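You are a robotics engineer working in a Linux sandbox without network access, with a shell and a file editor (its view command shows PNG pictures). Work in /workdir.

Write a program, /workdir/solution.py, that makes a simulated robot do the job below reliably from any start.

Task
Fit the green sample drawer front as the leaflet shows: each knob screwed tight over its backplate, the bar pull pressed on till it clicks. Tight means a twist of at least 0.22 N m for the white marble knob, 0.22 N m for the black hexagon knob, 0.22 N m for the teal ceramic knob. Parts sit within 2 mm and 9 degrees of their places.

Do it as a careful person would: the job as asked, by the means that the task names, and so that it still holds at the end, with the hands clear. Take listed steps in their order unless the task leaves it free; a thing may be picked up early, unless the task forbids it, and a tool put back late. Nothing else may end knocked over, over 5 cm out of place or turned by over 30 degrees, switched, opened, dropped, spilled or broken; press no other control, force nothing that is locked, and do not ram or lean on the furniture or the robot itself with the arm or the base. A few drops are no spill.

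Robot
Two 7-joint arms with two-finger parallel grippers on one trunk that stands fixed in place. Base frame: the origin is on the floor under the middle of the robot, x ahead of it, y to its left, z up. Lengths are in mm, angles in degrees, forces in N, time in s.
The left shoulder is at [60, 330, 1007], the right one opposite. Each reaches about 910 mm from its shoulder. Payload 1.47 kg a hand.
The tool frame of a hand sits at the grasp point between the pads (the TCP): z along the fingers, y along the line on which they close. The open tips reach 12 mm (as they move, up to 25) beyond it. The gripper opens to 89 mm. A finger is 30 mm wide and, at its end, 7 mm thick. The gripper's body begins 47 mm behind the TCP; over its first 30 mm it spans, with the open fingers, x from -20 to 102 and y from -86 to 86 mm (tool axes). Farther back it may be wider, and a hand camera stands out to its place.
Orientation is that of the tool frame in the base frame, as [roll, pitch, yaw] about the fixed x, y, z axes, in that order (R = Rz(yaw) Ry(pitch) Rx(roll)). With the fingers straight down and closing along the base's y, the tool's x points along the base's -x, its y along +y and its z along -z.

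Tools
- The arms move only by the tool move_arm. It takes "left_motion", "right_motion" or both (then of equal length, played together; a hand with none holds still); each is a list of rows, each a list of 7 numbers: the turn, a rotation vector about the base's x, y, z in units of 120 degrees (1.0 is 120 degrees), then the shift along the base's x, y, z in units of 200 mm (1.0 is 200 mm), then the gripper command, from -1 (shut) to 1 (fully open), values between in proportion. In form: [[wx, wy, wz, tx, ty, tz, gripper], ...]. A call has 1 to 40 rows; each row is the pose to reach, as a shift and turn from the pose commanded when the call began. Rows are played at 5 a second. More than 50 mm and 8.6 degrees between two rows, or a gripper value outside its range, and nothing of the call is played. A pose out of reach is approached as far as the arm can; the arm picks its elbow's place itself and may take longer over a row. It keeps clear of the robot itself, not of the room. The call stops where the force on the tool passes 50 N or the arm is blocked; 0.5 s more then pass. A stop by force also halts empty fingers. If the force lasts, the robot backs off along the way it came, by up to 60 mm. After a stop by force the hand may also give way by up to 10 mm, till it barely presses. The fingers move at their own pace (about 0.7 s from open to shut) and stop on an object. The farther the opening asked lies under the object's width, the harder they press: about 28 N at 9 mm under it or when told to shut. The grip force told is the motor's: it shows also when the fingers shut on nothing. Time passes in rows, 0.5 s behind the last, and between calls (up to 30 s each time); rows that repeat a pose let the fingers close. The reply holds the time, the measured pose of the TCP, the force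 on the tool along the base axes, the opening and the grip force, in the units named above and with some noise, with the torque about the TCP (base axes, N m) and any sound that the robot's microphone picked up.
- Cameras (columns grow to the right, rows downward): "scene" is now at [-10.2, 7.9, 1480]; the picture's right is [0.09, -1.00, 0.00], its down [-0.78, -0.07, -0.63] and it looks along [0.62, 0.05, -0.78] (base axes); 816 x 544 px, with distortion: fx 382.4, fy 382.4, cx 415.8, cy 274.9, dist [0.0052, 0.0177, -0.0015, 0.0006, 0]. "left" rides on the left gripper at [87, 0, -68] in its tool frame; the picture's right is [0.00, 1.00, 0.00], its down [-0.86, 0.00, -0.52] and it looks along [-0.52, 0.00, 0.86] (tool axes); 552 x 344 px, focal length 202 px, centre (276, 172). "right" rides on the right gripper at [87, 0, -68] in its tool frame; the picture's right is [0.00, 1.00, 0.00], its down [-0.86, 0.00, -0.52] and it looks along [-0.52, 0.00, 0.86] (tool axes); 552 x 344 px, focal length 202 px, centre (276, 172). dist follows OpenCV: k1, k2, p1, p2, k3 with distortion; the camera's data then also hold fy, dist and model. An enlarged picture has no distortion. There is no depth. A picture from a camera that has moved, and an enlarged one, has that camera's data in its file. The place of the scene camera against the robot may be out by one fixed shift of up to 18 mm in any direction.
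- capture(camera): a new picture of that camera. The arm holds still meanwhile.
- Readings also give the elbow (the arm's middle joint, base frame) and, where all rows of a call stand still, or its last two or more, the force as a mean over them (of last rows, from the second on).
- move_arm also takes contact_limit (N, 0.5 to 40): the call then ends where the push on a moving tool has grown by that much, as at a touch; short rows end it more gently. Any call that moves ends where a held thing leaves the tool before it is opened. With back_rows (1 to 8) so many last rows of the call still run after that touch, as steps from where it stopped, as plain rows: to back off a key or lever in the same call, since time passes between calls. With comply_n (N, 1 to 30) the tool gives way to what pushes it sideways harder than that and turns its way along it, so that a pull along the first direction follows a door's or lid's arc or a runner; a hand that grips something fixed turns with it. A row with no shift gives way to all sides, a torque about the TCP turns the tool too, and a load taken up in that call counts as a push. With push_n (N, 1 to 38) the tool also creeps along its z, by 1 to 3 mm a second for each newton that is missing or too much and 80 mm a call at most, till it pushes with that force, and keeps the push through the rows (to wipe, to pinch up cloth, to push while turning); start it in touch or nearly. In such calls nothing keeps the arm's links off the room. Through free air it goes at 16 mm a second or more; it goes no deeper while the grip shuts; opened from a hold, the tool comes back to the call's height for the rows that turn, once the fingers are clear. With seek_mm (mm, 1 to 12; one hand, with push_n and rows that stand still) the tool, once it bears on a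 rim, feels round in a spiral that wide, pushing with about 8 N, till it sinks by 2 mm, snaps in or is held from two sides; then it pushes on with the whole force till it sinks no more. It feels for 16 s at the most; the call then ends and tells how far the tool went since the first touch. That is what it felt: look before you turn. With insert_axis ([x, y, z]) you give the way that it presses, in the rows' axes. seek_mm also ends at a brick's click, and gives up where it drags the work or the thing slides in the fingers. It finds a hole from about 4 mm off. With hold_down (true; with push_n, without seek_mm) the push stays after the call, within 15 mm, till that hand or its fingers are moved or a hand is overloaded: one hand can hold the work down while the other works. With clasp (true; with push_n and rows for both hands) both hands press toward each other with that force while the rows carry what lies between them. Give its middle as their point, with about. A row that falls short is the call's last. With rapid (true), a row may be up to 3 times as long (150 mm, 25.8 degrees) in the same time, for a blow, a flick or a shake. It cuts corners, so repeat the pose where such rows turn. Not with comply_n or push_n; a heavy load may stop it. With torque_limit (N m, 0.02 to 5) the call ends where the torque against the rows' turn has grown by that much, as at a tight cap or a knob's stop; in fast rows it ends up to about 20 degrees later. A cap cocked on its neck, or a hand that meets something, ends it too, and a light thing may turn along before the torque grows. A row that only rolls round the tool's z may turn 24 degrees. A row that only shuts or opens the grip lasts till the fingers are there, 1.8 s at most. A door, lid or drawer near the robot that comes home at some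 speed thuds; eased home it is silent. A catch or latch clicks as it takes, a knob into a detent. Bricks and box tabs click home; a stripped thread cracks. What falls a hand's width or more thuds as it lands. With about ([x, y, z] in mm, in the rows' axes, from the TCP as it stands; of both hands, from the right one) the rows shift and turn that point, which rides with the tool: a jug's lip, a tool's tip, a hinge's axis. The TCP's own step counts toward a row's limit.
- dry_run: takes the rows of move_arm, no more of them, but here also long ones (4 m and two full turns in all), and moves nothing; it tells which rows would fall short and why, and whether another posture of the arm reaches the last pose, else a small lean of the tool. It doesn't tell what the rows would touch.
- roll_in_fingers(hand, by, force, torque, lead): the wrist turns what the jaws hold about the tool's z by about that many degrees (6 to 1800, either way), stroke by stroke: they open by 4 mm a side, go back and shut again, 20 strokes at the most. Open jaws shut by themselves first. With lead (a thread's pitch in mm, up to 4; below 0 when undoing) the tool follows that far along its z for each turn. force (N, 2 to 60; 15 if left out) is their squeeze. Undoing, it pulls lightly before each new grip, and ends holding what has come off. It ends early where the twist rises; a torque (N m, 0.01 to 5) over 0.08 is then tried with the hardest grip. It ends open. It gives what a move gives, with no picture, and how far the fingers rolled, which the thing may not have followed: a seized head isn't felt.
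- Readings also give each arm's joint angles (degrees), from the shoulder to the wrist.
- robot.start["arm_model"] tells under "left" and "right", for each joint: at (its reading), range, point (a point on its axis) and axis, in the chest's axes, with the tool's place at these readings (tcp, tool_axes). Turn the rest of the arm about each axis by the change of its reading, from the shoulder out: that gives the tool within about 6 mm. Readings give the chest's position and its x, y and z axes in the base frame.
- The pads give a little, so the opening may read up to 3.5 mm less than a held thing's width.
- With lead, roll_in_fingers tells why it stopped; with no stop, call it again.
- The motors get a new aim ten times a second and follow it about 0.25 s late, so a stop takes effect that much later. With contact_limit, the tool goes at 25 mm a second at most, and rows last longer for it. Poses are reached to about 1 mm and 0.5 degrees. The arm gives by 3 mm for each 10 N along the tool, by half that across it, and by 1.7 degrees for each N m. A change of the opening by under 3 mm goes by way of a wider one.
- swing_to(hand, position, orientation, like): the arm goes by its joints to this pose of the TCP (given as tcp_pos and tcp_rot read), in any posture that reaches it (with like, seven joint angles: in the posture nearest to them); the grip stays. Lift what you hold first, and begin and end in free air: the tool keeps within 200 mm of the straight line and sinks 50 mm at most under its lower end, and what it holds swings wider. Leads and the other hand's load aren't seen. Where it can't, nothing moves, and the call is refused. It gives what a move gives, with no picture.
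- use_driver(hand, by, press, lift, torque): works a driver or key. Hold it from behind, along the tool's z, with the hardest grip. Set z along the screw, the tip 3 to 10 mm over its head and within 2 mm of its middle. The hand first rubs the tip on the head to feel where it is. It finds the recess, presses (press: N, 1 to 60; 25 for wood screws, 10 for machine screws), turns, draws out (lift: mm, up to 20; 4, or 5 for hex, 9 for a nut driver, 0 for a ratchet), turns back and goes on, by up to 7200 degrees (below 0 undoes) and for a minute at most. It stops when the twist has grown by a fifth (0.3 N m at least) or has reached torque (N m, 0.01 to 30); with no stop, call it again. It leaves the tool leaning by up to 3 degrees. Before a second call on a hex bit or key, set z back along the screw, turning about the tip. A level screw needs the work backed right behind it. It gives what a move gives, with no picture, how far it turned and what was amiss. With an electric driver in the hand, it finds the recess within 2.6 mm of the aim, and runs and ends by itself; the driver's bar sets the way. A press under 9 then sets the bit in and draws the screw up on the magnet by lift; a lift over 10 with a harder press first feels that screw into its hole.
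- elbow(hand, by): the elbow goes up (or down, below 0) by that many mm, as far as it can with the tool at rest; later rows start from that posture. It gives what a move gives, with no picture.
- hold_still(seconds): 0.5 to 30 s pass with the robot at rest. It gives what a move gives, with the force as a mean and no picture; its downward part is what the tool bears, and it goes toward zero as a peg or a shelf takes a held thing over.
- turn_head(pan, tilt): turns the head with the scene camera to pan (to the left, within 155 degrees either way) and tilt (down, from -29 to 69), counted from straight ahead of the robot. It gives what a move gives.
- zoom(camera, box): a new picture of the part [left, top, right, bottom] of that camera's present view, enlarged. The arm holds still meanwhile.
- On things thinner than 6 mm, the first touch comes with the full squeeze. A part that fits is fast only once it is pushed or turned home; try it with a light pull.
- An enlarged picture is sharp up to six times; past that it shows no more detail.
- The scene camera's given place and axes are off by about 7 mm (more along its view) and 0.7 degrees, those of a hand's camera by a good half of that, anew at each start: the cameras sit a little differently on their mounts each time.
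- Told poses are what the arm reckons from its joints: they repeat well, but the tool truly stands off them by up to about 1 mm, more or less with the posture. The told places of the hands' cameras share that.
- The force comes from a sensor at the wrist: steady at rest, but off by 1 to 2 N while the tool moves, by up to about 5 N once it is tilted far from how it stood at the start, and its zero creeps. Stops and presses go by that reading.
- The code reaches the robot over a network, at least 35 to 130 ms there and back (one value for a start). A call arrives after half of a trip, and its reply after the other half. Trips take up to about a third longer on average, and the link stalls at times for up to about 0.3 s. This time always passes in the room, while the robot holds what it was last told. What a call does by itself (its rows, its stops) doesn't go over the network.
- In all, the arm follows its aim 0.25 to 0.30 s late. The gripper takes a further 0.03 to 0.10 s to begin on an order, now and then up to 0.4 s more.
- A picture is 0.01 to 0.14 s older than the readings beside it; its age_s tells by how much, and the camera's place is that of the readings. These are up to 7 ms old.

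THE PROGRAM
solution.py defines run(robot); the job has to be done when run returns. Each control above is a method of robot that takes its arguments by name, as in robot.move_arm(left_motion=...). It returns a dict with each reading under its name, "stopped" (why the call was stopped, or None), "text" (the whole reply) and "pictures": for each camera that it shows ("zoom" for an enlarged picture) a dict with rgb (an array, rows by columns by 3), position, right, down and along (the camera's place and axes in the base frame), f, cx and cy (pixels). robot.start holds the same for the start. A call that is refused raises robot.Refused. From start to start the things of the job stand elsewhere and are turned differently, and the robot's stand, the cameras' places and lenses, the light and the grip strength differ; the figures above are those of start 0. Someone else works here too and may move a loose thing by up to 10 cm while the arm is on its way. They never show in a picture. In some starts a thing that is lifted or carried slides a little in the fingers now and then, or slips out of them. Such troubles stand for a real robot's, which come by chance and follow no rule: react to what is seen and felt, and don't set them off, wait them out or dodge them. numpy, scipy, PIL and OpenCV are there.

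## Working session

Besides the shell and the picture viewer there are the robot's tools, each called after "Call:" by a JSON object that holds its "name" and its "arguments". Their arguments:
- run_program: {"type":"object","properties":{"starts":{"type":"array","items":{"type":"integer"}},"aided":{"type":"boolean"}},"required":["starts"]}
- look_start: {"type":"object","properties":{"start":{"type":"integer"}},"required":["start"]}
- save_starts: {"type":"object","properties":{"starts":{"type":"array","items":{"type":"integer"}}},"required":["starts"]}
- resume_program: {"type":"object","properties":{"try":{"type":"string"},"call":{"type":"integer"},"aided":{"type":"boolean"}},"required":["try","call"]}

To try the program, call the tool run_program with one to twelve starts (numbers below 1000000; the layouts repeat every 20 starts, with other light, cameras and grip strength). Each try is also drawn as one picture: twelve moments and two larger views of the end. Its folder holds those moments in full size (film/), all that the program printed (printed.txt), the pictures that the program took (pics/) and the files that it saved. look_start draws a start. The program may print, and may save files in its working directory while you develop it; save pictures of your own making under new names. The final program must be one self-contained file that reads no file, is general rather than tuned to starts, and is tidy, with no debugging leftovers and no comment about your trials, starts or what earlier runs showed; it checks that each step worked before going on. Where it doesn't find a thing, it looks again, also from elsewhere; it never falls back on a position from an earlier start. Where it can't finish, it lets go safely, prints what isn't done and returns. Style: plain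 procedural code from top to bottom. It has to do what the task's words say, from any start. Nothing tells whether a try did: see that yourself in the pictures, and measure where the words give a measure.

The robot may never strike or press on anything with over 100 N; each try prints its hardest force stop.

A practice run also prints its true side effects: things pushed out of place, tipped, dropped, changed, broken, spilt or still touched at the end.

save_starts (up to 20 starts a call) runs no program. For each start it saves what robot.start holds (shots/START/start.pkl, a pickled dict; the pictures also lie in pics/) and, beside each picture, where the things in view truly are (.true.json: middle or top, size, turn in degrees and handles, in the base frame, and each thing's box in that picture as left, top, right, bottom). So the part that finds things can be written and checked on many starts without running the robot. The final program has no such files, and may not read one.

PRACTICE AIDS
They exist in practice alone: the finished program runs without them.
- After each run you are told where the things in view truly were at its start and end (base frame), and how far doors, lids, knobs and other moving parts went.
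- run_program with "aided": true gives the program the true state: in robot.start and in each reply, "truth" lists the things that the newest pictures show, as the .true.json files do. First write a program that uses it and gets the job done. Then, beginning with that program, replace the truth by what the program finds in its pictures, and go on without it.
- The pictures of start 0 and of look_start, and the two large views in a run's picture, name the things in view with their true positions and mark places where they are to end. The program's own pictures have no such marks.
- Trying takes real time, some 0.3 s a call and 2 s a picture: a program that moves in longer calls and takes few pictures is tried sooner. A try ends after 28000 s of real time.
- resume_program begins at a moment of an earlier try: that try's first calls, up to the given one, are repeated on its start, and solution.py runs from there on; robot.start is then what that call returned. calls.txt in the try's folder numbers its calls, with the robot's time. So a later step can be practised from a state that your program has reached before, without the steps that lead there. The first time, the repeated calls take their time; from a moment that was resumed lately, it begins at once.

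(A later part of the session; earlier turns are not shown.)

```bash
cd /workdir && cat src/b_vision.py
```

```text
# ---------------------------------------------------------------- pictures

# Share of red, share of blue, their spread, the range of brightness, where the table's is 1, and
# how far a paler highlight counts.
MATERIALS = {
    'brass': (0.445, 0.185, 0.045, 0.15, 1.6, 0.7),
    'copper': (0.525, 0.18, 0.05, 0.12, 1.5, 0.7),
    'nickel': (0.34, 0.325, 0.04, 0.2, 1.6, 0),
    'white': (0.345, 0.323, 0.035, 0.36, 1.7, 0),
    'black': (0.355, 0.305, 0.05, 0.0, 0.36, 0),
    'teal': (0.22, 0.37, 0.09, 0.05, 1.2, 0),
    'wood': (0.42, 0.235, 0.055, 0.4, 1.3, 0),
}
FAINT, CLEAR = 0.28, 0.5                # scores of a match that is worth a closer look, and of a sure one


def table_colour(picture):
    """The colour that the grey table has in a wide picture of this camera."""
    rows, columns = picture['rgb'].shape[:2]
    pixels = picture['rgb'][rows // 5:-rows // 5:2, columns // 8:-columns // 8:2].reshape(-1, 3).astype(float)
    light = pixels.mean(1)
    grey = (np.ptp(pixels, axis=1) < 0.3 * light) & (light > np.percentile(light, 40))
    return np.median(pixels[grey] if grey.any() else pixels, axis=0)


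def make_view(picture, white, mount=np.eye(4)):
    """A colour-balanced picture with its camera's pose; mount corrects the told pose."""
    pose = shift(*picture['position'])
    axes = np.array([picture['right'], picture['down'], picture['along']], float).T
    pose[:3, :3] = Rotation.from_matrix(axes).as_matrix()
    return dict(pose=pose @ mount, f=picture['f'], centre=np.array([picture['cx'], picture['cy']]) - 0.5,
                image=(picture['rgb'] / white).astype(np.float32),
                covered=np.zeros(picture['rgb'].shape[:2], np.uint8))


def project(view, points):
    local = (np.asarray(points, float) - view['pose'][:3, 3]) @ view['pose'][:3, :3]
    return view['f'] * local[..., :2] / np.maximum(local[..., 2:], 1) + view['centre']


def on_level(view, pixels, z):
    """Where the rays of these pixels meet the height z."""
    flat = (np.asarray(pixels, float) - view['centre']) / view['f']
    rays = np.concatenate([flat, np.ones_like(flat[..., :1])], -1) @ view['pose'][:3, :3].T
    eye = view['pose'][:3, 3]
    return eye + rays * (z - eye[2]) / np.minimum(rays[..., 2:], -1e-3)


def in_picture(view, pixels, margin=3):
    return ((pixels > margin) & (pixels < np.array(view['image'].shape[1::-1]) - 1 - margin)).all(-1)


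def cover(view, corners):
    """A copy of the view in which no part is sought where this convex solid shows."""
    hull = cv2.convexHull(project(view, corners).clip(-5000, 5000).astype(np.int32))
    return dict(view, covered=cv2.fillConvexPoly(view['covered'].copy(), hull, 1))


def sample(image, pixels):
    """The values of an image at a two-dimensional array of pixel positions."""
    pixels = pixels.astype(np.float32)
    return cv2.remap(image, pixels[..., 0], pixels[..., 1], cv2.INTER_LINEAR, borderMode=cv2.BORDER_REPLICATE)


def blur(image, sigma):
    return cv2.GaussianBlur(image, (0, 0), sigma)


def likeness(image, material):
    """How much each pixel looks like the material, from 0 to 1."""
    red, blue, spread, dark, bright, gloss = MATERIALS[material]
    light = image.mean(-1)
    reds, blues = ((image[..., channel] + 0.01) / (3 * light + 0.03) for channel in (0, 2))
    hue = 0
    for weight, wash in [(1, 0)] + [(gloss, np.clip(light - 0.55, 0, 0.8))] * (gloss > 0):
        gap = np.hypot(reds - red - wash * (1 / 3 - red), blues - blue - wash * (1 / 3 - blue))
        hue = np.maximum(hue, weight * np.exp(-0.5 * (gap / spread) ** 4))
    return hue * np.clip(1 + (light - dark) / 0.1, 0, 1) * np.clip(1 + (bright - light) / 0.15, 0, 1)


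def edge_tensor(image, sigma):
    """The products xx, xy and yy of the colour gradients. Hue counts for more than shade."""
    light = image.mean(2, keepdims=True)
    features = blur(np.dstack([np.log(light + 0.15), 2.5 * (image - light) / (light + 0.25)]), sigma)
    dx, dy = (cv2.Sobel(features, cv2.CV_32F, *order, scale=1 / 8) for order in ((1, 0), (0, 1)))
    return np.dstack([(dx * dx).sum(2), (dx * dy).sum(2), (dy * dy).sum(2)])


def across(view, points, tangents):
    """The pixels of points on edges, and the unit normals of the edges in the picture."""
    pixels = project(view, points)
    normals = (project(view, points + 0.1 * tangents) - pixels)[:, ::-1] * (1, -1)
    return pixels, normals / (np.linalg.norm(normals, axis=1, keepdims=True) + 1e-9)


def along_loop(loop, step):
    """Evenly spaced points on a closed line, with their directions."""
    sides = np.roll(loop, -1, 0) - loop
    lengths = np.linalg.norm(sides, axis=1) + 1e-9
    ends = np.cumsum(lengths)
    places = np.arange(step / 2, ends[-1], step)
    k = np.searchsorted(ends, places)
    directions = sides[k] / lengths[k, None]
    return loop[k] + directions * (places - ends[k] + lengths[k])[:, None], directions


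# ---------------------------------------------------------------- the drawer front and the cameras

def patches(mask):
    """The convex outlines of the patches in a mask, largest first."""
    mask = cv2.morphologyEx(mask.astype(np.uint8), cv2.MORPH_CLOSE, np.ones((7, 7), np.uint8))
    contours = cv2.findContours(mask, cv2.RETR_EXTERNAL, cv2.CHAIN_APPROX_SIMPLE)[0]
    return [cv2.convexHull(c)[:, 0] for c in sorted(contours, key=cv2.contourArea, reverse=True)[:12]]


def green_patches(view):
    image = blur(view['image'], 1.2)
    return patches((image[..., 1] > 1.13 * image[..., 0]) & (image.mean(2) < 0.45))


def rectangle(view, patch, z):
    """The rectangle round a patch at the height z: its pose, with y along it, and its half sizes."""
    centre, sizes, yaw = cv2.minAreaRect(on_level(view, patch, z)[:, :2].astype(np.float32))
    return shift(*centre, z) @ turn(z=wrap(yaw + 90 * (sizes[0] > sizes[1]), 180)), np.sort(sizes) / 2


def guess_front(view):
    """A rough pose of the drawer front from its green patch, whose size tells the distance."""
    eye = view['pose'][:3, 3]
    for patch in green_patches(view)[:3]:
        pose, (short, long) = rectangle(view, patch, eye[2] - 1000)
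        if 1.5 * short < long < 2.4 * short and 125 < long < 450:
            return shift(*(pose[:3, 3] - eye) * (FRONT[1] / long - 1)) @ pose
    return None


def find_rack(views, front):
    """The pose of the wooden rack's foot, or None."""
    table = front[2, 3] - FRONT_HEIGHT
    for view in views:
        view = cover(view, apply(front, np.vstack(FRONT_TOPS) * (1.05, 1.03, 1)))
        for patch in patches((likeness(blur(view['image'], 1.2), 'wood') > 0.5) & (view['covered'] == 0))[:4]:
            pose, sizes = rectangle(view, patch, table + 4)
            if abs(sizes - RACK).max() < 8:
                return shift(z=-4) @ pose
    return None


def find_leaflet(views, front):
    """The pose of the leaflet's foot, from the two dark pictures at its lower edge, or None."""
    table = front[2, 3] - FRONT_HEIGHT
    for view in views:
        moments = [cv2.moments(patch) for patch in green_patches(view)]
        spots = [(m['m10'] / m['m00'], m['m01'] / m['m00']) for m in moments if 2500 < m['m00'] < 20000]
        for pair in itertools.permutations(spots, 2):
            right, left = (on_level(view, spot, table + z) for spot, z in zip(pair, LEAFLET_PICTURES[:, 2]))
            printed = LEAFLET_PICTURES[1] - LEAFLET_PICTURES[0]
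            yaw = np.degrees(np.arctan2(*(left - right)[1::-1]) - np.arctan2(*printed[1::-1]))
            if abs(np.linalg.norm(left - right) - np.linalg.norm(printed)) < 12 and abs(wrap(yaw)) < 70:
                return shift(*(left + right) / 2) @ turn(z=yaw) @ shift(*-LEAFLET_PICTURES.mean(0))
    return None


def gold_ridges(view):
    image = view['image']
    gold = image[..., 0] - 0.5 * image[..., 2]
    return np.maximum(blur(gold, 0.9) - blur(gold, 2.5), 0) * (blur(image[..., 1] - image[..., 0], 4) > 0.02)


def border_points():
    corners = np.array([(1, 1, 0), (-1, 1, 0), (-1, -1, 0), (1, -1, 0)]) * np.append(BORDER, 0)
    return along_loop(corners, 5.0)


def snap_front(views, front):
    """The shift of the drawer front, up to 40 mm, that lays its border best on these views."""
    shifts = block(*[np.arange(-40, 41, 4.0)] * 3)
    points, scores = apply(front, border_points()[0][::2]) + shifts[:, None], 0
    for view in views:
        pixels = project(view, points)
        ridges = blur(np.minimum(gold_ridges(view), 0.06), 2)
        scores += (sample(ridges, pixels) * in_picture(view, pixels)).sum(1)
    return shift(*shifts[scores.argmax()]) @ front


def fit_border(views, front, front_play, mount_play, reaches=(14, 8, 4, 2, 2)):
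    """Fits the front's pose and the camera's mount to the gold border in these views.

    The plays tell how far each may be off: x, y, z and yaw; three shifts and three turns.
    Returns both, or None if the border isn't there."""
    points, tangents = border_points()
    plays = np.array([*front_play, *mount_play], float)
    ridges = [gold_ridges(view) for view in views]

    def unpack(values):
        mount = shift(*values[4:7]) @ turn(*values[7:])
        return (shift(*values[:3]) @ front @ turn(z=values[3]), mount,
                [dict(view, pose=view['pose'] @ mount) for view in views])

    def misses(scaled):
        pose, _, corrected = unpack(scaled * plays)
        gaps = np.concatenate([((project(view, apply(pose, points[good])) - found) * normals).sum(1)
                               for view, (good, found, normals) in zip(corrected, matches)])
        return np.r_[gaps / (1 + (gaps / 0.5) ** 2) ** 0.25, 0.5 * scaled]

    scaled = np.zeros(10)
    for reach in reaches:
        pose, _, corrected = unpack(scaled * plays)
        steps = np.linspace(-reach, reach, 20 * reach + 1)
        matches = []
        for view, ridge in zip(corrected, ridges):
            pixels, normals = across(view, apply(pose, points), tangents @ pose[:3, :3].T)
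            values = sample(ridge, pixels[:, None] + steps[:, None] * normals[:, None])
            best = ndimage.gaussian_filter1d(values, 5).argmax(1)
            good = (values.max(1) > 0.025) & (abs(steps[best]) < reach) & in_picture(view, pixels, 5)
            matches.append((good, (pixels + steps[best, None] * normals)[good], normals[good]))
        fit = least_squares(misses, scaled, max_nfev=30)
        scaled = fit.x
    if (abs(fit.fun) < 0.55).sum() < 50 * len(views):
        return None
    return unpack(scaled * plays)[:2]


# ---------------------------------------------------------------- finding parts

def outline(part, pose, eye, step):
    """Points on the edges of a part that show from the eye, and their directions."""
    eye = apply(inverse(pose), eye)
    basis = np.linalg.svd(eye[None])[2]
    loops = []
    for k, (_, corners) in enumerate(part['solids']):
        rays = (corners - eye) @ basis.T
        hull = cv2.convexHull((rays[:, 1:] / rays[:, :1]).astype(np.float32), returnPoints=False)
        points, directions = along_loop(corners[hull[:, 0]], step)
        shown = np.ones(len(points), bool)
        for faces in part['faces'][:k] + part['faces'][k + 1:]:
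            slopes = (eye - points) @ faces[:, :3].T + 1e-9
            meets = (0.15 - points @ faces[:, :3].T - faces[:, 3]) / slopes
            shown &= np.where(slopes < 0, meets, 0).max(1).clip(0) > np.where(slopes > 0, meets, 1).min(1)
        loops.append((points[shown], directions[shown]))
    loops += [along_loop(line, step) for line in part['lines'][int(eye[2] < 0)]]
    points, directions = (np.vstack(column) for column in zip(*loops))
    return apply(pose, points), directions @ pose[:3, :3].T


def paint(part, pose, eye, to_pixels, shape):
    """A mask for each material of a part as it shows from the eye."""
    canvas = np.zeros(shape, np.uint8)
    materials = sorted({material for material, _ in part['solids']})
    solids = [(material, apply(pose, corners)) for material, corners in part['solids']]
    for material, corners in sorted(solids, key=lambda solid: -np.linalg.norm(solid[1].mean(0) - eye)):
        hull = cv2.convexHull(to_pixels(corners).round().astype(np.int32))
        cv2.fillConvexPoly(canvas, hull, materials.index(material) + 1)
    return {material: canvas == k + 1 for k, material in enumerate(materials)}


def middle(part, pose):
    return apply(pose, (0, 0, part['height'] / 2))


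def resting(part, attitude, x, y, level):
    """The pose of a part in this attitude whose middle is over (x, y) and which lies on the level."""
    centre = middle(part, attitude)
    return shift(x - centre[0], y - centre[1], level - apply(attitude, part['corners'])[:, 2].min()) @ attitude


def attitudes(part, tilts, leans=(0,)):
    """The ways in which a part can lie at these tilts and leans, in steps fine enough for a search."""
    found = []
    for tilt, lean in itertools.product(tilts, leans):
        step = (6 if part['radius'] > 30 else 15) * (2 if lean else 1)
        yaws = range(0, 360 if tilt % 180 else part['period'] or 1, step)
        found += [turn(z=side) @ turn(y=lean) @ turn(z=yaw - side) @ turn(y=tilt)
                  for yaw in yaws for side in range(0, 360 if lean else 1, 45)]
    return found


def edge_on(part, pose, eye):
    """Whether a plate shows so little of its face that any straight edge would pass for it."""
    sight = eye - pose[:3, 3]
    return part['kind'] == 'plate' and abs(pose[:3, 2] @ sight) < 0.45 * np.linalg.norm(sight)


def match_tile(view, part, ways, x, y, level, half):
    """For each attitude, the best place of a part within a square on one level, with its score."""
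    cell = 1.25
    eye = view['pose'][:3, 3]
    z = level + min(part['height'] / 2, 14)
    body = int((part['radius'] + part['height'] * 0.6 + 4) / cell)
    span = int(half / cell) + 1
    grid = np.arange(-body - span, body + span + 1) * cell
    pixels = project(view, np.dstack([*np.meshgrid(x + grid, y + grid), np.full((len(grid),) * 2, z)]))
    inside = in_picture(view, pixels) & (sample(view['covered'], pixels) == 0)
    if not inside[body:-body, body:-body].any():
        return []
    image = sample(blur(view['image'], max(0.3, 0.4 * cell * view['f'] / np.linalg.norm(eye - (x, y, z)))), pixels)
    xx, xy, yy = blur(edge_tensor(image, 0.5), 0.7).transpose(2, 0, 1)
    edges = np.dstack([xx - yy, 2 * xy]) * (inside / (xx + yy + 0.035 ** 2))[..., None]
    materials = sorted({material for material, _ in part['solids']})
    layers = np.dstack([edges] + [likeness(image, m) * inside for m in materials]).astype(np.float32)
    evidence = blur(layers[..., 2:].max(2), 3) * blur(np.hypot(layers[..., 0], layers[..., 1]), 6)
    if evidence[body:-body, body:-body].max() < 0.04:
        return []

    def to_cells(points):
        return ((eye + (points - eye) * (z - eye[2]) / (points[:, 2:] - eye[2]))[:, :2] - (x, y)) / cell + body

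    found = []
    for attitude in ways:
        pose = resting(part, attitude, x, y, level)
        if edge_on(part, pose, eye):
            continue
        points, directions = outline(part, pose, eye, 1.5)
        cells = to_cells(points)
        angles = 2 * np.arctan2(*(to_cells(points + directions) - cells).T[::-1])
        columns, rows = cells.round().astype(int).clip(0, 2 * body).T
        template = np.zeros((2 * body + 1, 2 * body + 1, layers.shape[2]), np.float32)
        np.add.at(template[..., :2], (rows, columns), -np.c_[np.cos(angles), np.sin(angles)] / len(points))
        masks = np.dstack(list(paint(part, pose, eye, to_cells, template.shape[:2]).values()))
        template[..., 2:] = masks / masks.sum()
        _, score, _, (column, row) = cv2.minMaxLoc(cv2.matchTemplate(layers, template, cv2.TM_CCORR))
        found.append((score, shift((column - span) * cell, (row - span) * cell) @ pose))
    return found


def refine(view, part, pose, play, axes=np.eye(3)):
    """Fits a part's outline to the edges in a picture. Returns a score from 0 to 1 and the pose.

    play tells how far the given pose may be off: three shifts and three turns in the given axes."""
    if 'edges' not in view:
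        view['edges'] = edge_tensor(view['image'], 1.0)
    eye, start, centre = view['pose'][:3, 3], pose, middle(part, pose)
    scale = view['f'] / max((centre - eye) @ view['pose'][:3, 2], 20)
    values = np.zeros(6)
    for reach in (4.0, 3.0, 2.2, 1.5, 1.0, 0.8, 0.8, 0.8):
        points, directions = outline(part, pose, eye, 1.0)
        pixels, normals = across(view, points, directions)
        steps = np.linspace(-1, 1, 41) * max(reach * scale, 1.5)
        xx, xy, yy = sample(view['edges'], pixels[:, None] + steps[:, None] * normals[:, None]).transpose(2, 0, 1)
        nx, ny = normals.T[:, :, None]
        strength = np.sqrt(np.maximum(2 * (xx * nx * nx + 2 * xy * nx * ny + yy * ny * ny) - 1.3 * (xx + yy), 0))
        peaks = (strength[:, 1:-1] >= strength[:, :-2]) & (strength[:, 1:-1] > strength[:, 2:])
        clarity = strength[:, 1:-1] / (strength[:, 1:-1] + 0.025) * peaks
        best = (clarity * np.exp(-(steps[1:-1] / steps[-1]) ** 2)).argmax(1)
        shown = in_picture(view, pixels)
        weights = clarity[np.arange(len(best)), best] * shown
        pulls = np.stack([((project(view, points + e) - pixels) * normals).sum(1) for e in np.eye(3)], 1)
        jacobian = np.c_[pulls @ axes, np.radians(np.cross(points - middle(part, pose), pulls) @ axes)] * play
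        gaps = steps[best + 1] + jacobian @ values
        for _ in range(4):
            near = 1 / (1 + ((gaps - jacobian @ values) / (0.35 * steps[-1])) ** 2)
            weighted = jacobian.T * weights ** 2 * near / (0.35 * steps[-1]) ** 2 / 4
            values = np.linalg.solve(weighted @ jacobian + np.eye(6), weighted @ gaps)
        offset = values * play
        pose = shift(*(centre + axes @ offset[:3])) @ turn(*axes @ offset[3:]) @ shift(*-centre) @ start
    close = np.exp(-((gaps - jacobian @ values) / max(0.8 * scale, 1.3)) ** 2)
    score = (np.clip((weights - 0.15) / 0.4, 0, 1) * close).mean()
    masks = paint(part, pose, eye, lambda corners: project(view, corners), view['image'].shape[:2])
    area = sum(mask.sum() for mask in masks.values()) + 1
    for material, mask in masks.items():
        if mask.any():
            score *= min(1, 0.02 + 1.25 * likeness(view['image'][mask], material).mean()) ** np.sqrt(mask.sum() / area)
    return score, pose


def trust(part, pose):
    """In doubt, a part is taken to be upright; a plate's plain underside fits its top as well."""
    return 1 if tilt_of(pose) < 45 else 0.8 if part['kind'] == 'plate' else 0.87


def best_of(matches):
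    return max(matches, key=lambda match: match[0], default=(0.0, None))


def search(view, part, ways, spots):
    """The best match of a part in one of these attitudes and squares (x, y, level, half size):
    its score and pose."""
    found = sorted((match for spot in spots for match in match_tile(view, part, ways, *spot)),
                   key=lambda match: -match[0])
    tried = []
    for score, pose in found:
        if len(tried) < 8 and score > 0.75 and all(not alike(part, pose, other, 4, 20) for _, other in tried):
            flat = abs(pose[2, 2]) > 0.99
            tried.append(refine(view, part, pose, (5, 5, 0.5, 0.7, 0.7, 10) if flat else (5, 5, 2, 12, 12, 12)))
    return best_of((score * trust(part, pose), pose) for score, pose in tried
                   if not edge_on(part, pose, view['pose'][:3, 3]))


def offsets(part, pose, other):
    """How far a part's two poses lie apart: the shift of its foot, the tilt and the turn."""
    between = inverse(other) @ pose
    return between[:3, 3], tilt_of(between), wrap(yaw_of(between), part['period']) if part['period'] else 0.0


def alike(part, pose, other, distance, angle):
    gap, tilt, yaw = offsets(part, pose, other)
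    return np.linalg.norm(gap) < distance and tilt < angle and abs(yaw) < angle
```

```bash
cd /workdir && cat src/c_robot.py
```

```text
# ---------------------------------------------------------------- the robot

# A hand's pose is kept here with its z toward the wrist and its x toward the camera, so that an
# unturned pose has the fingers straight down.
FLIP = turn(x=180)
SIDES = {'left': 1, 'right': -1}
SHOULDER = np.array([60.0, 330.0, 1007.0])
WRIST, REACH = 245.0, 722.5             # the wrist behind the grasp point, and its reach from the shoulder
FULL_OPENING = 89.0
PARKED = np.array([340.0, 430.0, 1120.0])
MEETING_X = 490.0                       # where the hands pass a part
WORK_AREA = np.array([190.0, 400.0])    # half sizes round the drawer front; no part is dragged out of it
LOOK_HEIGHT, STAND_OFF = 55.0, 80.0
STRIPS = (0, 380, -380)                 # of the table, from the middle of the drawer front
ROLL, MOST_TURNING = 840, 3600          # of a knob, in one call and in all
ASKEW = 8.0                             # a part turned this far in its seat is fitted anew
MOST_TRIES = 30                         # for each part


class Unfinished(Exception):
    """The job cannot go on."""


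def call(job, control, **arguments):
    reply = getattr(job['robot'], control)(**arguments)
    job['readings'].update(reply)
    return reply


def hand_pose(job, hand):
    pose = shift(*job['readings'][hand + '_tcp_pos'])
    pose[:3, :3] = Rotation.from_euler('xyz', job['readings'][hand + '_tcp_rot'], degrees=True).as_matrix()
    return pose @ FLIP


def tip_length(opening):
    """How far the fingertips reach past the grasp point."""
    return np.interp(opening, (0, 15, 25, 35, 45, 55, 70, 89), (24.8, 25.2, 25, 24.4, 23.5, 22.1, 18.6, 12))


def open_width(width):
    return min(width + (14 if width > 38 else 18), FULL_OPENING)


def bearing(hand, pose):
    return np.degrees(np.arctan2(pose[1, 3] - SIDES[hand] * SHOULDER[1], pose[0, 3] - SHOULDER[0]))


def turn_vector(pose):
    return Rotation.from_matrix(pose[:3, :3]).as_rotvec(degrees=True)


def way(hand, start, end, step, turn_step=6.0):
    """Poses on the straight way between two. The hand leans over the shortest way, and rolls
    through the side away from the shoulder."""
    ends = []
    for pose in (start, end):
        yaw = bearing(hand, pose) + wrap(yaw_of(pose) - bearing(hand, pose))
        ends.append(np.r_[pose[:3, 3], yaw, turn_vector(pose @ turn(z=-yaw))])
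    change = ends[1] - ends[0]
    count = int(max(np.linalg.norm(change[:3]) / step, np.linalg.norm(change[3:]) / turn_step)) + 1
    return [shift(*v[:3]) @ turn(*v[4:]) @ turn(z=v[3]) for v in np.linspace(*ends, count + 1)[1:]]


def rows_for(job, hand, poses):
    start = hand_pose(job, hand)
    grip = job['opening'][hand] / FULL_OPENING * 2 - 1
    rows = [[*turn_vector(pose @ inverse(start)) / 120, *(pose - start)[:3, 3] / 200, grip] for pose in poses]
    return {hand + '_motion': np.array(rows).tolist()}


def move(job, hand, target, step=40.0, **options):
    """Moves a hand straight to a pose. Returns why it was stopped, or None."""
    poses = way(hand, hand_pose(job, hand), target, step)
    for chunk in np.array_split(poses, (len(poses) - 1) // 24 + 1):
        between = inverse(hand_pose(job, hand)) @ chunk[0]
        if np.linalg.norm(between[:3, 3]) > 48 or np.linalg.norm(turn_vector(between)) > 8.4:
            return 'the arm has fallen behind'
        stopped = call(job, 'move_arm', **rows_for(job, hand, chunk), **options)['stopped']
        if stopped:
            return stopped
    return None


def stand(job, hand, rows, **options):
    return call(job, 'move_arm', **rows_for(job, hand, [hand_pose(job, hand)] * rows), **options)


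def set_fingers(job, hand, opening):
    job['opening'][hand] = opening
    if abs(job['readings'][hand + '_opening'] - opening) > 1.5:
        stand(job, hand, 3)


def rise(job, hand, by):
    return move(job, hand, shift(z=by) @ hand_pose(job, hand), 15)


def strain(hand, pose):
    """How awkward a pose is for an arm; infinite where it is out of the question."""
    shoulder = SHOULDER * (1, SIDES[hand], 1)
    distance = np.linalg.norm(apply(pose, (0, 0, WRIST)) - shoulder)
    yaw = wrap(yaw_of(pose) - bearing(hand, pose))
    pitch, roll = np.degrees([np.arctan2(-pose[2, 0], pose[2, 2]), np.arcsin(np.clip(pose[2, 1], -1, 1))])
    if not (280 < distance < REACH and abs(yaw) < 160 and -71 < pitch < 37 and abs(roll) < 32):
        return np.inf
    return (pitch / 15) ** 2 + (roll / 8) ** 2 + (yaw / 70) ** 2 + (max(distance - 660, 0) / 30) ** 2


def can_follow(job, hand, stations):
    """Whether the arm can go through these poses from where it is."""
    stations = [hand_pose(job, hand)] + stations
    poses = [pose for leg in zip(stations, stations[1:]) for pose in way(hand, *leg, 300, 45)]
    return 'fall short' not in job['robot'].dry_run(**rows_for(job, hand, poses))['text']


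def swing_home(job, hand):
    """Takes an arm by its joints to its parking place, in a posture that suits work on the table."""
    goal = dict(hand=hand, position=(PARKED * (1, SIDES[hand], 1)).tolist(), orientation=[180.0, 0.0, 0.0])
    try:
        call(job, 'swing_to', like=[-20, -20, 0, 110, 0, 90, -20], **goal)
    except job['robot'].Refused:
        call(job, 'swing_to', **goal)
    job['postures'][hand] = np.array(job['readings'][hand + '_joint angles'])


def park(job, hand):
    """Takes a hand out of the way, and unwinds its arm if that has got into an odd posture."""
    place = shift(*PARKED * (1, SIDES[hand], 1))
    if np.linalg.norm((hand_pose(job, hand) - place)[:3, 3]) > 30:
        rise(job, hand, max(0, job['table'] + 150 - hand_pose(job, hand)[2, 3]))
        travel(job, hand, place)
        if abs(job['readings'][hand + '_joint angles'] - job['postures'][hand]).max() > 22:
            swing_home(job, hand)


def other_hand(hand):
    return 'left' if hand == 'right' else 'right'


def use_hand(job, hand):
    park(job, other_hand(hand))


# ---------------------------------------------------------------- keeping clear of things

MAP_CORNER, MAP_CELL, MAP_SHAPE = np.array([100.0, -900.0]), 1.0, (1800, 1100)


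def leaflet_slice(job, height, margin):
    """The corners of the leaflet and its stand at one height."""
    near = height * np.tan(np.radians(LEAFLET_LEAN)) - margin
    side = LEAFLET_HALF_WIDTH + margin
    return apply(job['leaflet'], block((near, LEAFLET_DEPTH), (-side, side), (height,)))


def relief(job, margin, *without):
    """A map of how high things stand on the table, each widened by the margin."""
    solids = [apply(job['front']['scene'], top) for top in FRONT_TOPS]
    solids += [apply(pose, corners) for name, pose in job['poses'].items() if name not in without
               for _, corners in PARTS[name]['solids']]
    if job['rack'] is not None:
        solids += [apply(job['rack'], top) for top in RACK_TOPS]
    if job['leaflet'] is not None:
        solids += [leaflet_slice(job, height, 8) for height in np.arange(5, LEAFLET_HEIGHT + 10, 8)]
    heights = np.full(MAP_SHAPE, job['table'], np.float32)
    for corners in sorted(solids, key=lambda corners: corners[:, 2].max()):
        cells = ((corners[:, :2] - MAP_CORNER) / MAP_CELL).round().astype(np.int32)
        cv2.fillConvexPoly(heights, cv2.convexHull(cells), corners[:, 2].max())
    size = 2 * int(margin / MAP_CELL) + 1
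    return cv2.dilate(heights, cv2.getStructuringElement(cv2.MORPH_ELLIPSE, (size, size)))


def height_at(heights, points):
    cells = ((points[..., :2] - MAP_CORNER) / MAP_CELL).round().astype(int).clip(0, np.array(MAP_SHAPE[::-1]) - 1)
    return heights[cells[..., 1], cells[..., 0]]


def clearance(heights, pose, points):
    points = apply(pose, points)
    return (points[:, 2] - height_at(heights, points)).min()


def filled(xs, ys, zs, step):
    return block(*[np.linspace(low, high, int((high - low) / step) + 2) for low, high in (xs, ys, zs)])


@functools.lru_cache(None)
def hand_shape(narrow, wide):
    """Points that fill a hand whose fingers move between two openings."""
    tip = -tip_length(narrow)
    half = np.vstack([filled((-15, 15), (narrow / 2, wide / 2 + 7), (tip, tip + 17), 6),
                      filled((-15, 15), (narrow / 2, wide / 2 + 16), (tip + 17, tip + 47), 10),
                      filled((-20, 20), (0, wide / 2 + 42), (tip + 47, 77), 16),
                      filled((20, 104), (0, 28), (47, 120), 20),
                      filled((-50, 50), (0, 50), (85, 300), 30)])
    return np.vstack([half, half * (1, -1, 1)])


@functools.lru_cache(None)
def part_shape(name):
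    """The corners of a part, and points on the lines between some of them."""
    corners = [c[::max(1, len(c) // 25)] for _, c in PARTS[name]['solids']]
    between = [a + (a[::-1] - a) * share for a in corners for share in np.arange(0.1, 0.55, 0.1)]
    return np.vstack([PARTS[name]['corners'], *between])


def travel(job, hand, target):
    """Takes a hand to a pose over all that is in the way. A load is carried low and slowly."""
    name, held = job['held'].get(hand, (None, None))
    opening = round(job['readings'][hand + '_opening'])
    shape = hand_shape(opening, opening)
    if name:
        shape = np.vstack([shape, apply(held, part_shape(name))])
    heights = np.maximum(relief(job, 10, name), job['table'] + TALLEST_PART)
    start = hand_pose(job, hand)
    safe = max(pose[2, 3] - clearance(heights, pose, shape) for pose in [start] + way(hand, start, target, 8))
    safe += 7 if name else 15
    for station in [shift(z=max(0, safe - pose[2, 3])) @ pose for pose in (start, target)] + [target]:
        if np.abs(station - hand_pose(job, hand)).max() > 1.0 or station is target:
            stopped = move(job, hand, station, 18 if name else 40)
            if stopped or (name and not holds(job, hand)):
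                return False
    return np.linalg.norm((hand_pose(job, hand) - target)[:3, 3]) < 4


def holds(job, hand):
    return job['readings'][hand + '_opening'] > 8


# ---------------------------------------------------------------- looking

def take_view(job, camera):
    """A wide picture of a camera. The first one also tells its colour cast and where it sits."""
    picture = call(job, 'capture', camera=camera)['pictures'][camera]
    if camera not in job['cameras']:
        view = make_view(picture, 1.0)
        carrier = hand_pose(job, camera) if camera in SIDES else np.eye(4)
        job['cameras'][camera] = dict(view, pose=inverse(carrier) @ view['pose'], mount=np.eye(4),
                                      white=table_colour(picture))
    return make_view(picture, job['cameras'][camera]['white'], job['cameras'][camera]['mount'])


def zoom_view(job, camera, point, half):
    """An enlarged picture that shows at least this much to all sides of a point."""
    lens = job['cameras'][camera]
    carrier = hand_pose(job, camera) if camera in SIDES else np.eye(4)
    wide = dict(lens, pose=carrier @ lens['pose'] @ lens['mount'])
    size = np.array(lens['image'].shape[1::-1], float)
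    depth = max(apply(inverse(wide['pose']), point)[2], 30)
    reach = size * np.clip(half * lens['f'] / depth / size[1], 1 / 12, 0.49)
    centre = np.clip(project(wide, point), reach, size - reach)
    picture = call(job, 'zoom', camera=camera, box=[*map(float, centre - reach), *map(float, centre + reach)])
    return make_view(picture['pictures']['zoom'], lens['white'], lens['mount'])


def find_front(job):
    """Finds the drawer front with the head, which then stays as it is. Returns a close view of it."""
    for pan, tilt in ((0, 48), (25, 52), (-25, 52), (0, 62), (0, 35)):
        call(job, 'turn_head', pan=pan, tilt=tilt)
        job['cameras'].pop('scene', None)
        front = guess_front(take_view(job, 'scene'))
        if front is not None:
            view = zoom_view(job, 'scene', front[:3, 3], 220)
            fit = fit_border([view], snap_front([view], front), (20, 20, 20, 5), [1e-3] * 6)
            if fit:
                job['front']['scene'], job['table'] = fit[0], fit[0][2, 3] - FRONT_HEIGHT
                job['leaflet'] = find_leaflet(table_views(job), fit[0])
                return view
    raise Unfinished('the drawer front was not found')


def feel_front(job, hand, front):
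    """The height of the drawer front's face, by a light touch of the shut fingertips."""
    spot = front @ shift(-35, SIDES[hand] * STUD_Y, tip_length(0))
    set_fingers(job, hand, 0)
    travel(job, hand, shift(z=30) @ spot)
    touched = move(job, hand, shift(z=-25) @ spot, 2.5, contact_limit=3)
    rise(job, hand, 4)
    touched = touched and move(job, hand, shift(z=-8) @ hand_pose(job, hand), 0.6, contact_limit=2)
    height = hand_pose(job, hand)[2, 3] - tip_length(0)
    rise(job, hand, 50)
    return height if touched else None


def calibrate_hand(job, hand):
    """Finds how a hand's camera is mounted and where that arm has the drawer front."""
    use_hand(job, hand)
    side, front = SIDES[hand], job['front']['scene']
    for height in (115, 145):
        views = []
        set_fingers(job, hand, FULL_OPENING)
        for x, y, z, yaw in ((-60, 30, 0, 0), (-60, 30, 0, -100), (-30, 150, -15, -90),
                             (-30, 150, -15, 0), (-90, 150, -30, 60), (-90, 30, -30, 60)):
            travel(job, hand, front @ shift(x, side * y, height + z) @ turn(z=side * yaw))
            views.append(take_view(job, hand))
        mount_play = (5, 5, 5, 0.7, 0.7, 0.7)
        fit = fit_border(views, snap_front(views, front), (20, 20, 40, 3), mount_play)
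        face = fit and feel_front(job, hand, fit[0])
        fit = face and fit_border(views, shift(z=face - fit[0][2, 3]) @ fit[0], (20, 20, 1e-3, 3), mount_play)
        if fit:
            job['front'][hand], job['cameras'][hand]['mount'] = fit
            return
    raise Unfinished(f'the {hand} hand could not make out the drawer front')


def calibrate_head(job, view, front):
    """Corrects the scene camera's place so that it has the drawer front where a hand found it."""
    correction = front @ inverse(job['front']['scene'])
    mount = inverse(view['pose']) @ correction @ view['pose']
    fit = fit_border([dict(view, pose=view['pose'] @ mount)], front, [1e-3] * 4, (10, 10, 10, 0.7, 0.7, 0.7))
    job['cameras']['scene']['mount'] = mount @ fit[1] if fit else mount
    job['front']['scene'], job['table'] = front, front[2, 3] - FRONT_HEIGHT
    if job['leaflet'] is not None:
        job['leaflet'] = correction @ job['leaflet']


def follow_front(job, hand):
    """Looks with a hand over the drawer front where exactly that is for this arm now: the front has
    some play in its jig, and the arm's readings change with its posture."""
    fit = fit_border([take_view(job, hand)], job['front'][hand], (0.4, 0.4, 0.4, 0.1), [1e-3] * 6, (6, 3, 2))
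    if fit:
        job['front'][hand] = fit[0]


def table_views(job, x=40):
    """Three views of the head across the table: its middle, its left and its right."""
    return [zoom_view(job, 'scene', apply(job['front']['scene'], (x, y, 0)), 240) for y in STRIPS]


def heights_near(job, heights, point, half):
    """The heights in a square round a point, as far as a part may come to lie on them."""
    found = height_at(heights, point + filled((-half, half), (-half, half), (0, 0), 3))
    return np.where(found < job['table'] + FRONT_HEIGHT + 7, found, job['table'])


def settle(heights, part, pose, eye):
    """Slides a part along the line of sight until it lies on what is under its middle."""
    sight = middle(part, pose) - eye
    for drop in np.arange(-FRONT_HEIGHT - 2, FRONT_HEIGHT + 2):
        moved = shift(*sight * drop / -sight[2]) @ pose
        if apply(moved, part['corners'])[:, 2].min() < height_at(heights, middle(part, moved)) + 0.5:
            return moved
    return pose


def without_leaflet(job, view, part):
    """A view in which the leaflet isn't taken for a part, except for the margin that this part may hide."""
    if job['leaflet'] is None:
        return view
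    side = LEAFLET_HALF_WIDTH + 3
    sheet = block((0,), (-side, side), (1.35 * part['height'], 300))
    return cover(view, apply(job['leaflet'] @ turn(y=LEAFLET_LEAN), sheet))


def scan(job, view, name, ways, centres, half):
    """The best match of a part in squares around these points, but not at places that have misled twice."""
    part, heights, misleading = PARTS[name], relief(job, 4, *PARTS), job['misleading'][name]
    view = without_leaflet(job, view, part)
    for place, other in itertools.combinations(misleading, 2):
        if np.linalg.norm(place - other) < 25:
            view = cover(view, place + block(*[(-15, 15)] * 3))
    spots = [(*centre[:2], heights_near(job, heights, centre, half).mean(), half) for centre in centres]
    score, pose = search(view, part, ways, spots)
    return score, settle(heights, part, pose, view['pose'][:3, 3]) if score else None


def still_to_fit(job):
    return [name for name in PARTS if name not in job['fitted']]


def survey(job):
    """Looks over the table with the head and notes roughly where each loose part lies."""
    for hand in SIDES:
        park(job, hand)
    front, views = job['front']['scene'], functools.lru_cache(None)(functools.partial(table_views, job))
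    for thing, pose in (('leaflet', find_leaflet(views(40), front)), ('rack', find_rack(views(40), front))):
        job[thing] = job[thing] if pose is None else pose
    far, near = ([apply(front, block(xs, (y - 95, y + 95), (0,))) for y in STRIPS] for xs in ((-100, 90, 280), (-280,)))
    for name in still_to_fit(job):
        part, last = PARTS[name], job['poses'].pop(name, None)
        upright, toppled = attitudes(part, (0,)), attitudes(part, part['rests'][1:])
        rounds = [(40, upright, far, 95), (40, toppled, far, 95), (-230, upright + toppled, near, 95),
                  (40, attitudes(part, (0,), part['leans'][:1]), far, 95)]
        if last is not None:
            rounds.insert(0, (40, upright + toppled * (part['kind'] != 'plate'), [[middle(part, last)]] * 3, 40))
        best = (FAINT, None)
        for x, ways, strips, half in rounds:
            for view, strip in zip(views(x), strips):
                best = best_of([best, scan(job, view, name, ways, strip, half)])
            if best[0] > CLEAR:
                break
        if best[1] is not None:
            job['poses'][name] = best[1]


def sweep(job, name):
    """Looks for a part from above with the hands' cameras, all over the table."""
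    front, heights, best = job['front']['scene'], relief(job, 20), (FAINT, None)
    ways = attitudes(PARTS[name], PARTS[name]['rests'])
    for hand, y, x in itertools.product(SIDES, (90, 290, 490), (-200, -20, 160)):
        aim = front @ shift(x, SIDES[hand] * y)
        stations = [aim @ turn(z=yaw) @ turn(y=-lean) @ shift(z=130) for yaw in (0, -50, 50) for lean in (0, 20, 40)]
        cost, station = cheapest((strain(hand, station), station) for station in stations
                                 if clearance(heights, station, hand_shape(FULL_OPENING, FULL_OPENING)) > 20)
        if cost < np.inf and best[0] < CLEAR:
            use_hand(job, hand)
            set_fingers(job, hand, FULL_OPENING)
            travel(job, hand, station)
            centres = apply(aim, block((-110, 0, 110), (-110, 0, 110), (0,)))
            best = best_of([best, scan(job, take_view(job, hand), name, ways, centres, 56)])
    for hand in SIDES:
        park(job, hand)
    if best[1] is not None:
        job['poses'][name] = best[1]


def locate(job, name):
    """Looks for a part with the head, then with the hands, then once more where it was given up."""
    for look in (survey, functools.partial(sweep, name=name), survey):
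        look(job)
        if name in job['poses']:
            return
        if look is not survey:
            job['misleading'][name] = []
    raise Unfinished(f'the {name} is nowhere to be seen')


def count_near(poses, pose):
    """How many of these poses of a hand are close to this one."""
    return sum(np.linalg.norm((pose - other)[:3, 3]) < 30 and np.linalg.norm(turn_vector(pose @ inverse(other))) < 35
               for other in poses)


def steadiness(heights, name, pose):
    """How well a part could lie in a pose: 1 if it is borne on all sides of its middle, sinks into
    nothing and, on level ground, has one of the tilts at which it rests."""
    part, points = PARTS[name], apply(pose, part_shape(name))
    ground = height_at(heights, points)
    gaps = points[:, 2] - ground
    sides = (points - middle(part, pose)) @ lathe([(1, 0)], 12).T > -3
    faults = [(max(gaps[side].min() for side in sides.T), (2.5, 8), 0.55),
              (-gaps.min(), (2, 5), 0.88),
              (heights.min() - points[:, 2].min(), (3, 8), 0.7),
              (abs(tilt_of(pose) - np.array(part['rests'])).min() * (np.ptp(ground) < 1), (2, 7), 0.8)]
    return np.prod([np.interp(fault, span, (1, least)) for fault, span, least in faults])


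def lift_out(heights, name, pose, eye):
    """Slides a part that was measured a little too deep back along the line of sight, onto what bears it."""
    points = apply(pose, part_shape(name))
    lowest = points[points[:, 2] < points[:, 2].min() + 1.5]
    sunk = np.median(height_at(heights, lowest) - lowest[:, 2]) - 1
    sight = eye - middle(PARTS[name], pose)
    return shift(*sight * sunk / sight[2]) @ pose if 0 < sunk < 4 else pose


def measure(job, view, name):
    """The score and the pose of a part near its noted place, however it lies there."""
    part, expected, heights = PARTS[name], job['poses'][name], relief(job, 1, name)
    centre, view = middle(part, expected), without_leaflet(job, view, part)
    levels, counts = np.unique(heights_near(job, heights, centre, 45), return_counts=True)
    spots = [(*centre[:2], level, 30) for level in levels[counts > 0.03 * counts.sum()]]
    hole_turns = range(0, 90, 15) if part['period'] == 90 else (0,)
    matches = []
    for leans in ((0,), part['leans']):
        found = [match for match in [search(view, part, attitudes(part, part['rests'], leans), spots)] if match[0]]
        for start, yaw in itertools.product([expected] + [pose for _, pose in found], hole_turns):
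            score, pose = refine(view, part, start @ turn(z=yaw), (5, 5, 6, 15, 15, 15))
            found.append((0.97 * score * trust(part, pose), pose))
        matches += [(score * steadiness(heights, name, pose), pose) for score, pose in found]
        if best_of(matches)[0] > (0.85 if part['kind'] == 'plate' else 0.65):
            break
    score, pose = best_of(matches)
    return score, lift_out(heights, name, pose, view['pose'][:3, 3])


def look_at(job, hands, name):
    """Measures a part from close by with the camera of one of these hands. Returns that hand, or
    None if the part isn't where it was thought to be."""
    part, heights, stations = PARTS[name], relief(job, 10), []
    centre = middle(part, job['poses'][name])
    for hand, yaw, lean, back, up in itertools.product(
            hands, range(-120, 121, 30), (0, 15, 30, 45), (0, 35), (75, 115)):
        station = shift(*centre) @ turn(z=yaw) @ turn(y=-lean) @ shift(-back, 0, up + 0.3 * part['radius'])
        if clearance(heights, station, hand_shape(FULL_OPENING, FULL_OPENING)) > 15:
            end_on = abs(station[:3, 0] @ job['poses'][name][:3, 1]) * (part['kind'] == 'bar')
            cost = strain(hand, station) + back / 30 + up / 20 + 2 * end_on ** 2
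            stations.append((cost + 4 * count_near(job['setbacks'], station), (hand, station)))
    cost, choice = cheapest(stations)
    if cost < np.inf:
        hand, station = choice
        use_hand(job, hand)
        set_fingers(job, hand, FULL_OPENING)
        travel(job, hand, station)
        score, pose = measure(job, zoom_view(job, hand, centre, part['radius'] + 30), name)
        if score > CLEAR:
            job['poses'][name] = pose
            return hand
        job['setbacks'].append(station)
    job['misleading'][name].append(centre)
    return None


def look_in_hand(job, hand):
    """Measures how the part has shifted and turned between the fingers, if it can be made out."""
    name, held = job['held'][hand]
    part, tool = PARTS[name], hand_pose(job, hand)
    view = zoom_view(job, hand, middle(part, tool @ held), part['radius'] + 8)
    best = (0.9 * CLEAR, tool @ held)
    for x, z in ((0, 0), (0, -4), (-5, 0), (5, 0), (0, -8), (0, -12)):
        score, pose = refine(view, part, tool @ shift(x, 0, z) @ held, (3, 0.4, 2, 1.5, 4, 1.5), tool[:3, :3])
        best = best_of([best, (score - 0.04 * bool(x or z), pose)])
        if best[0] > 0.75:
            break
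    seen = inverse(tool) @ best[1]
    job['held'][hand] = name, shift(y=(middle(part, held) - middle(part, seen))[1]) @ seen
```

```bash
cd /workdir && cp solution.py /tmp/solution_043.py && cp -r src /tmp/src_043 && grep -c "truth\|trace" solution.py
```

```text
0
```

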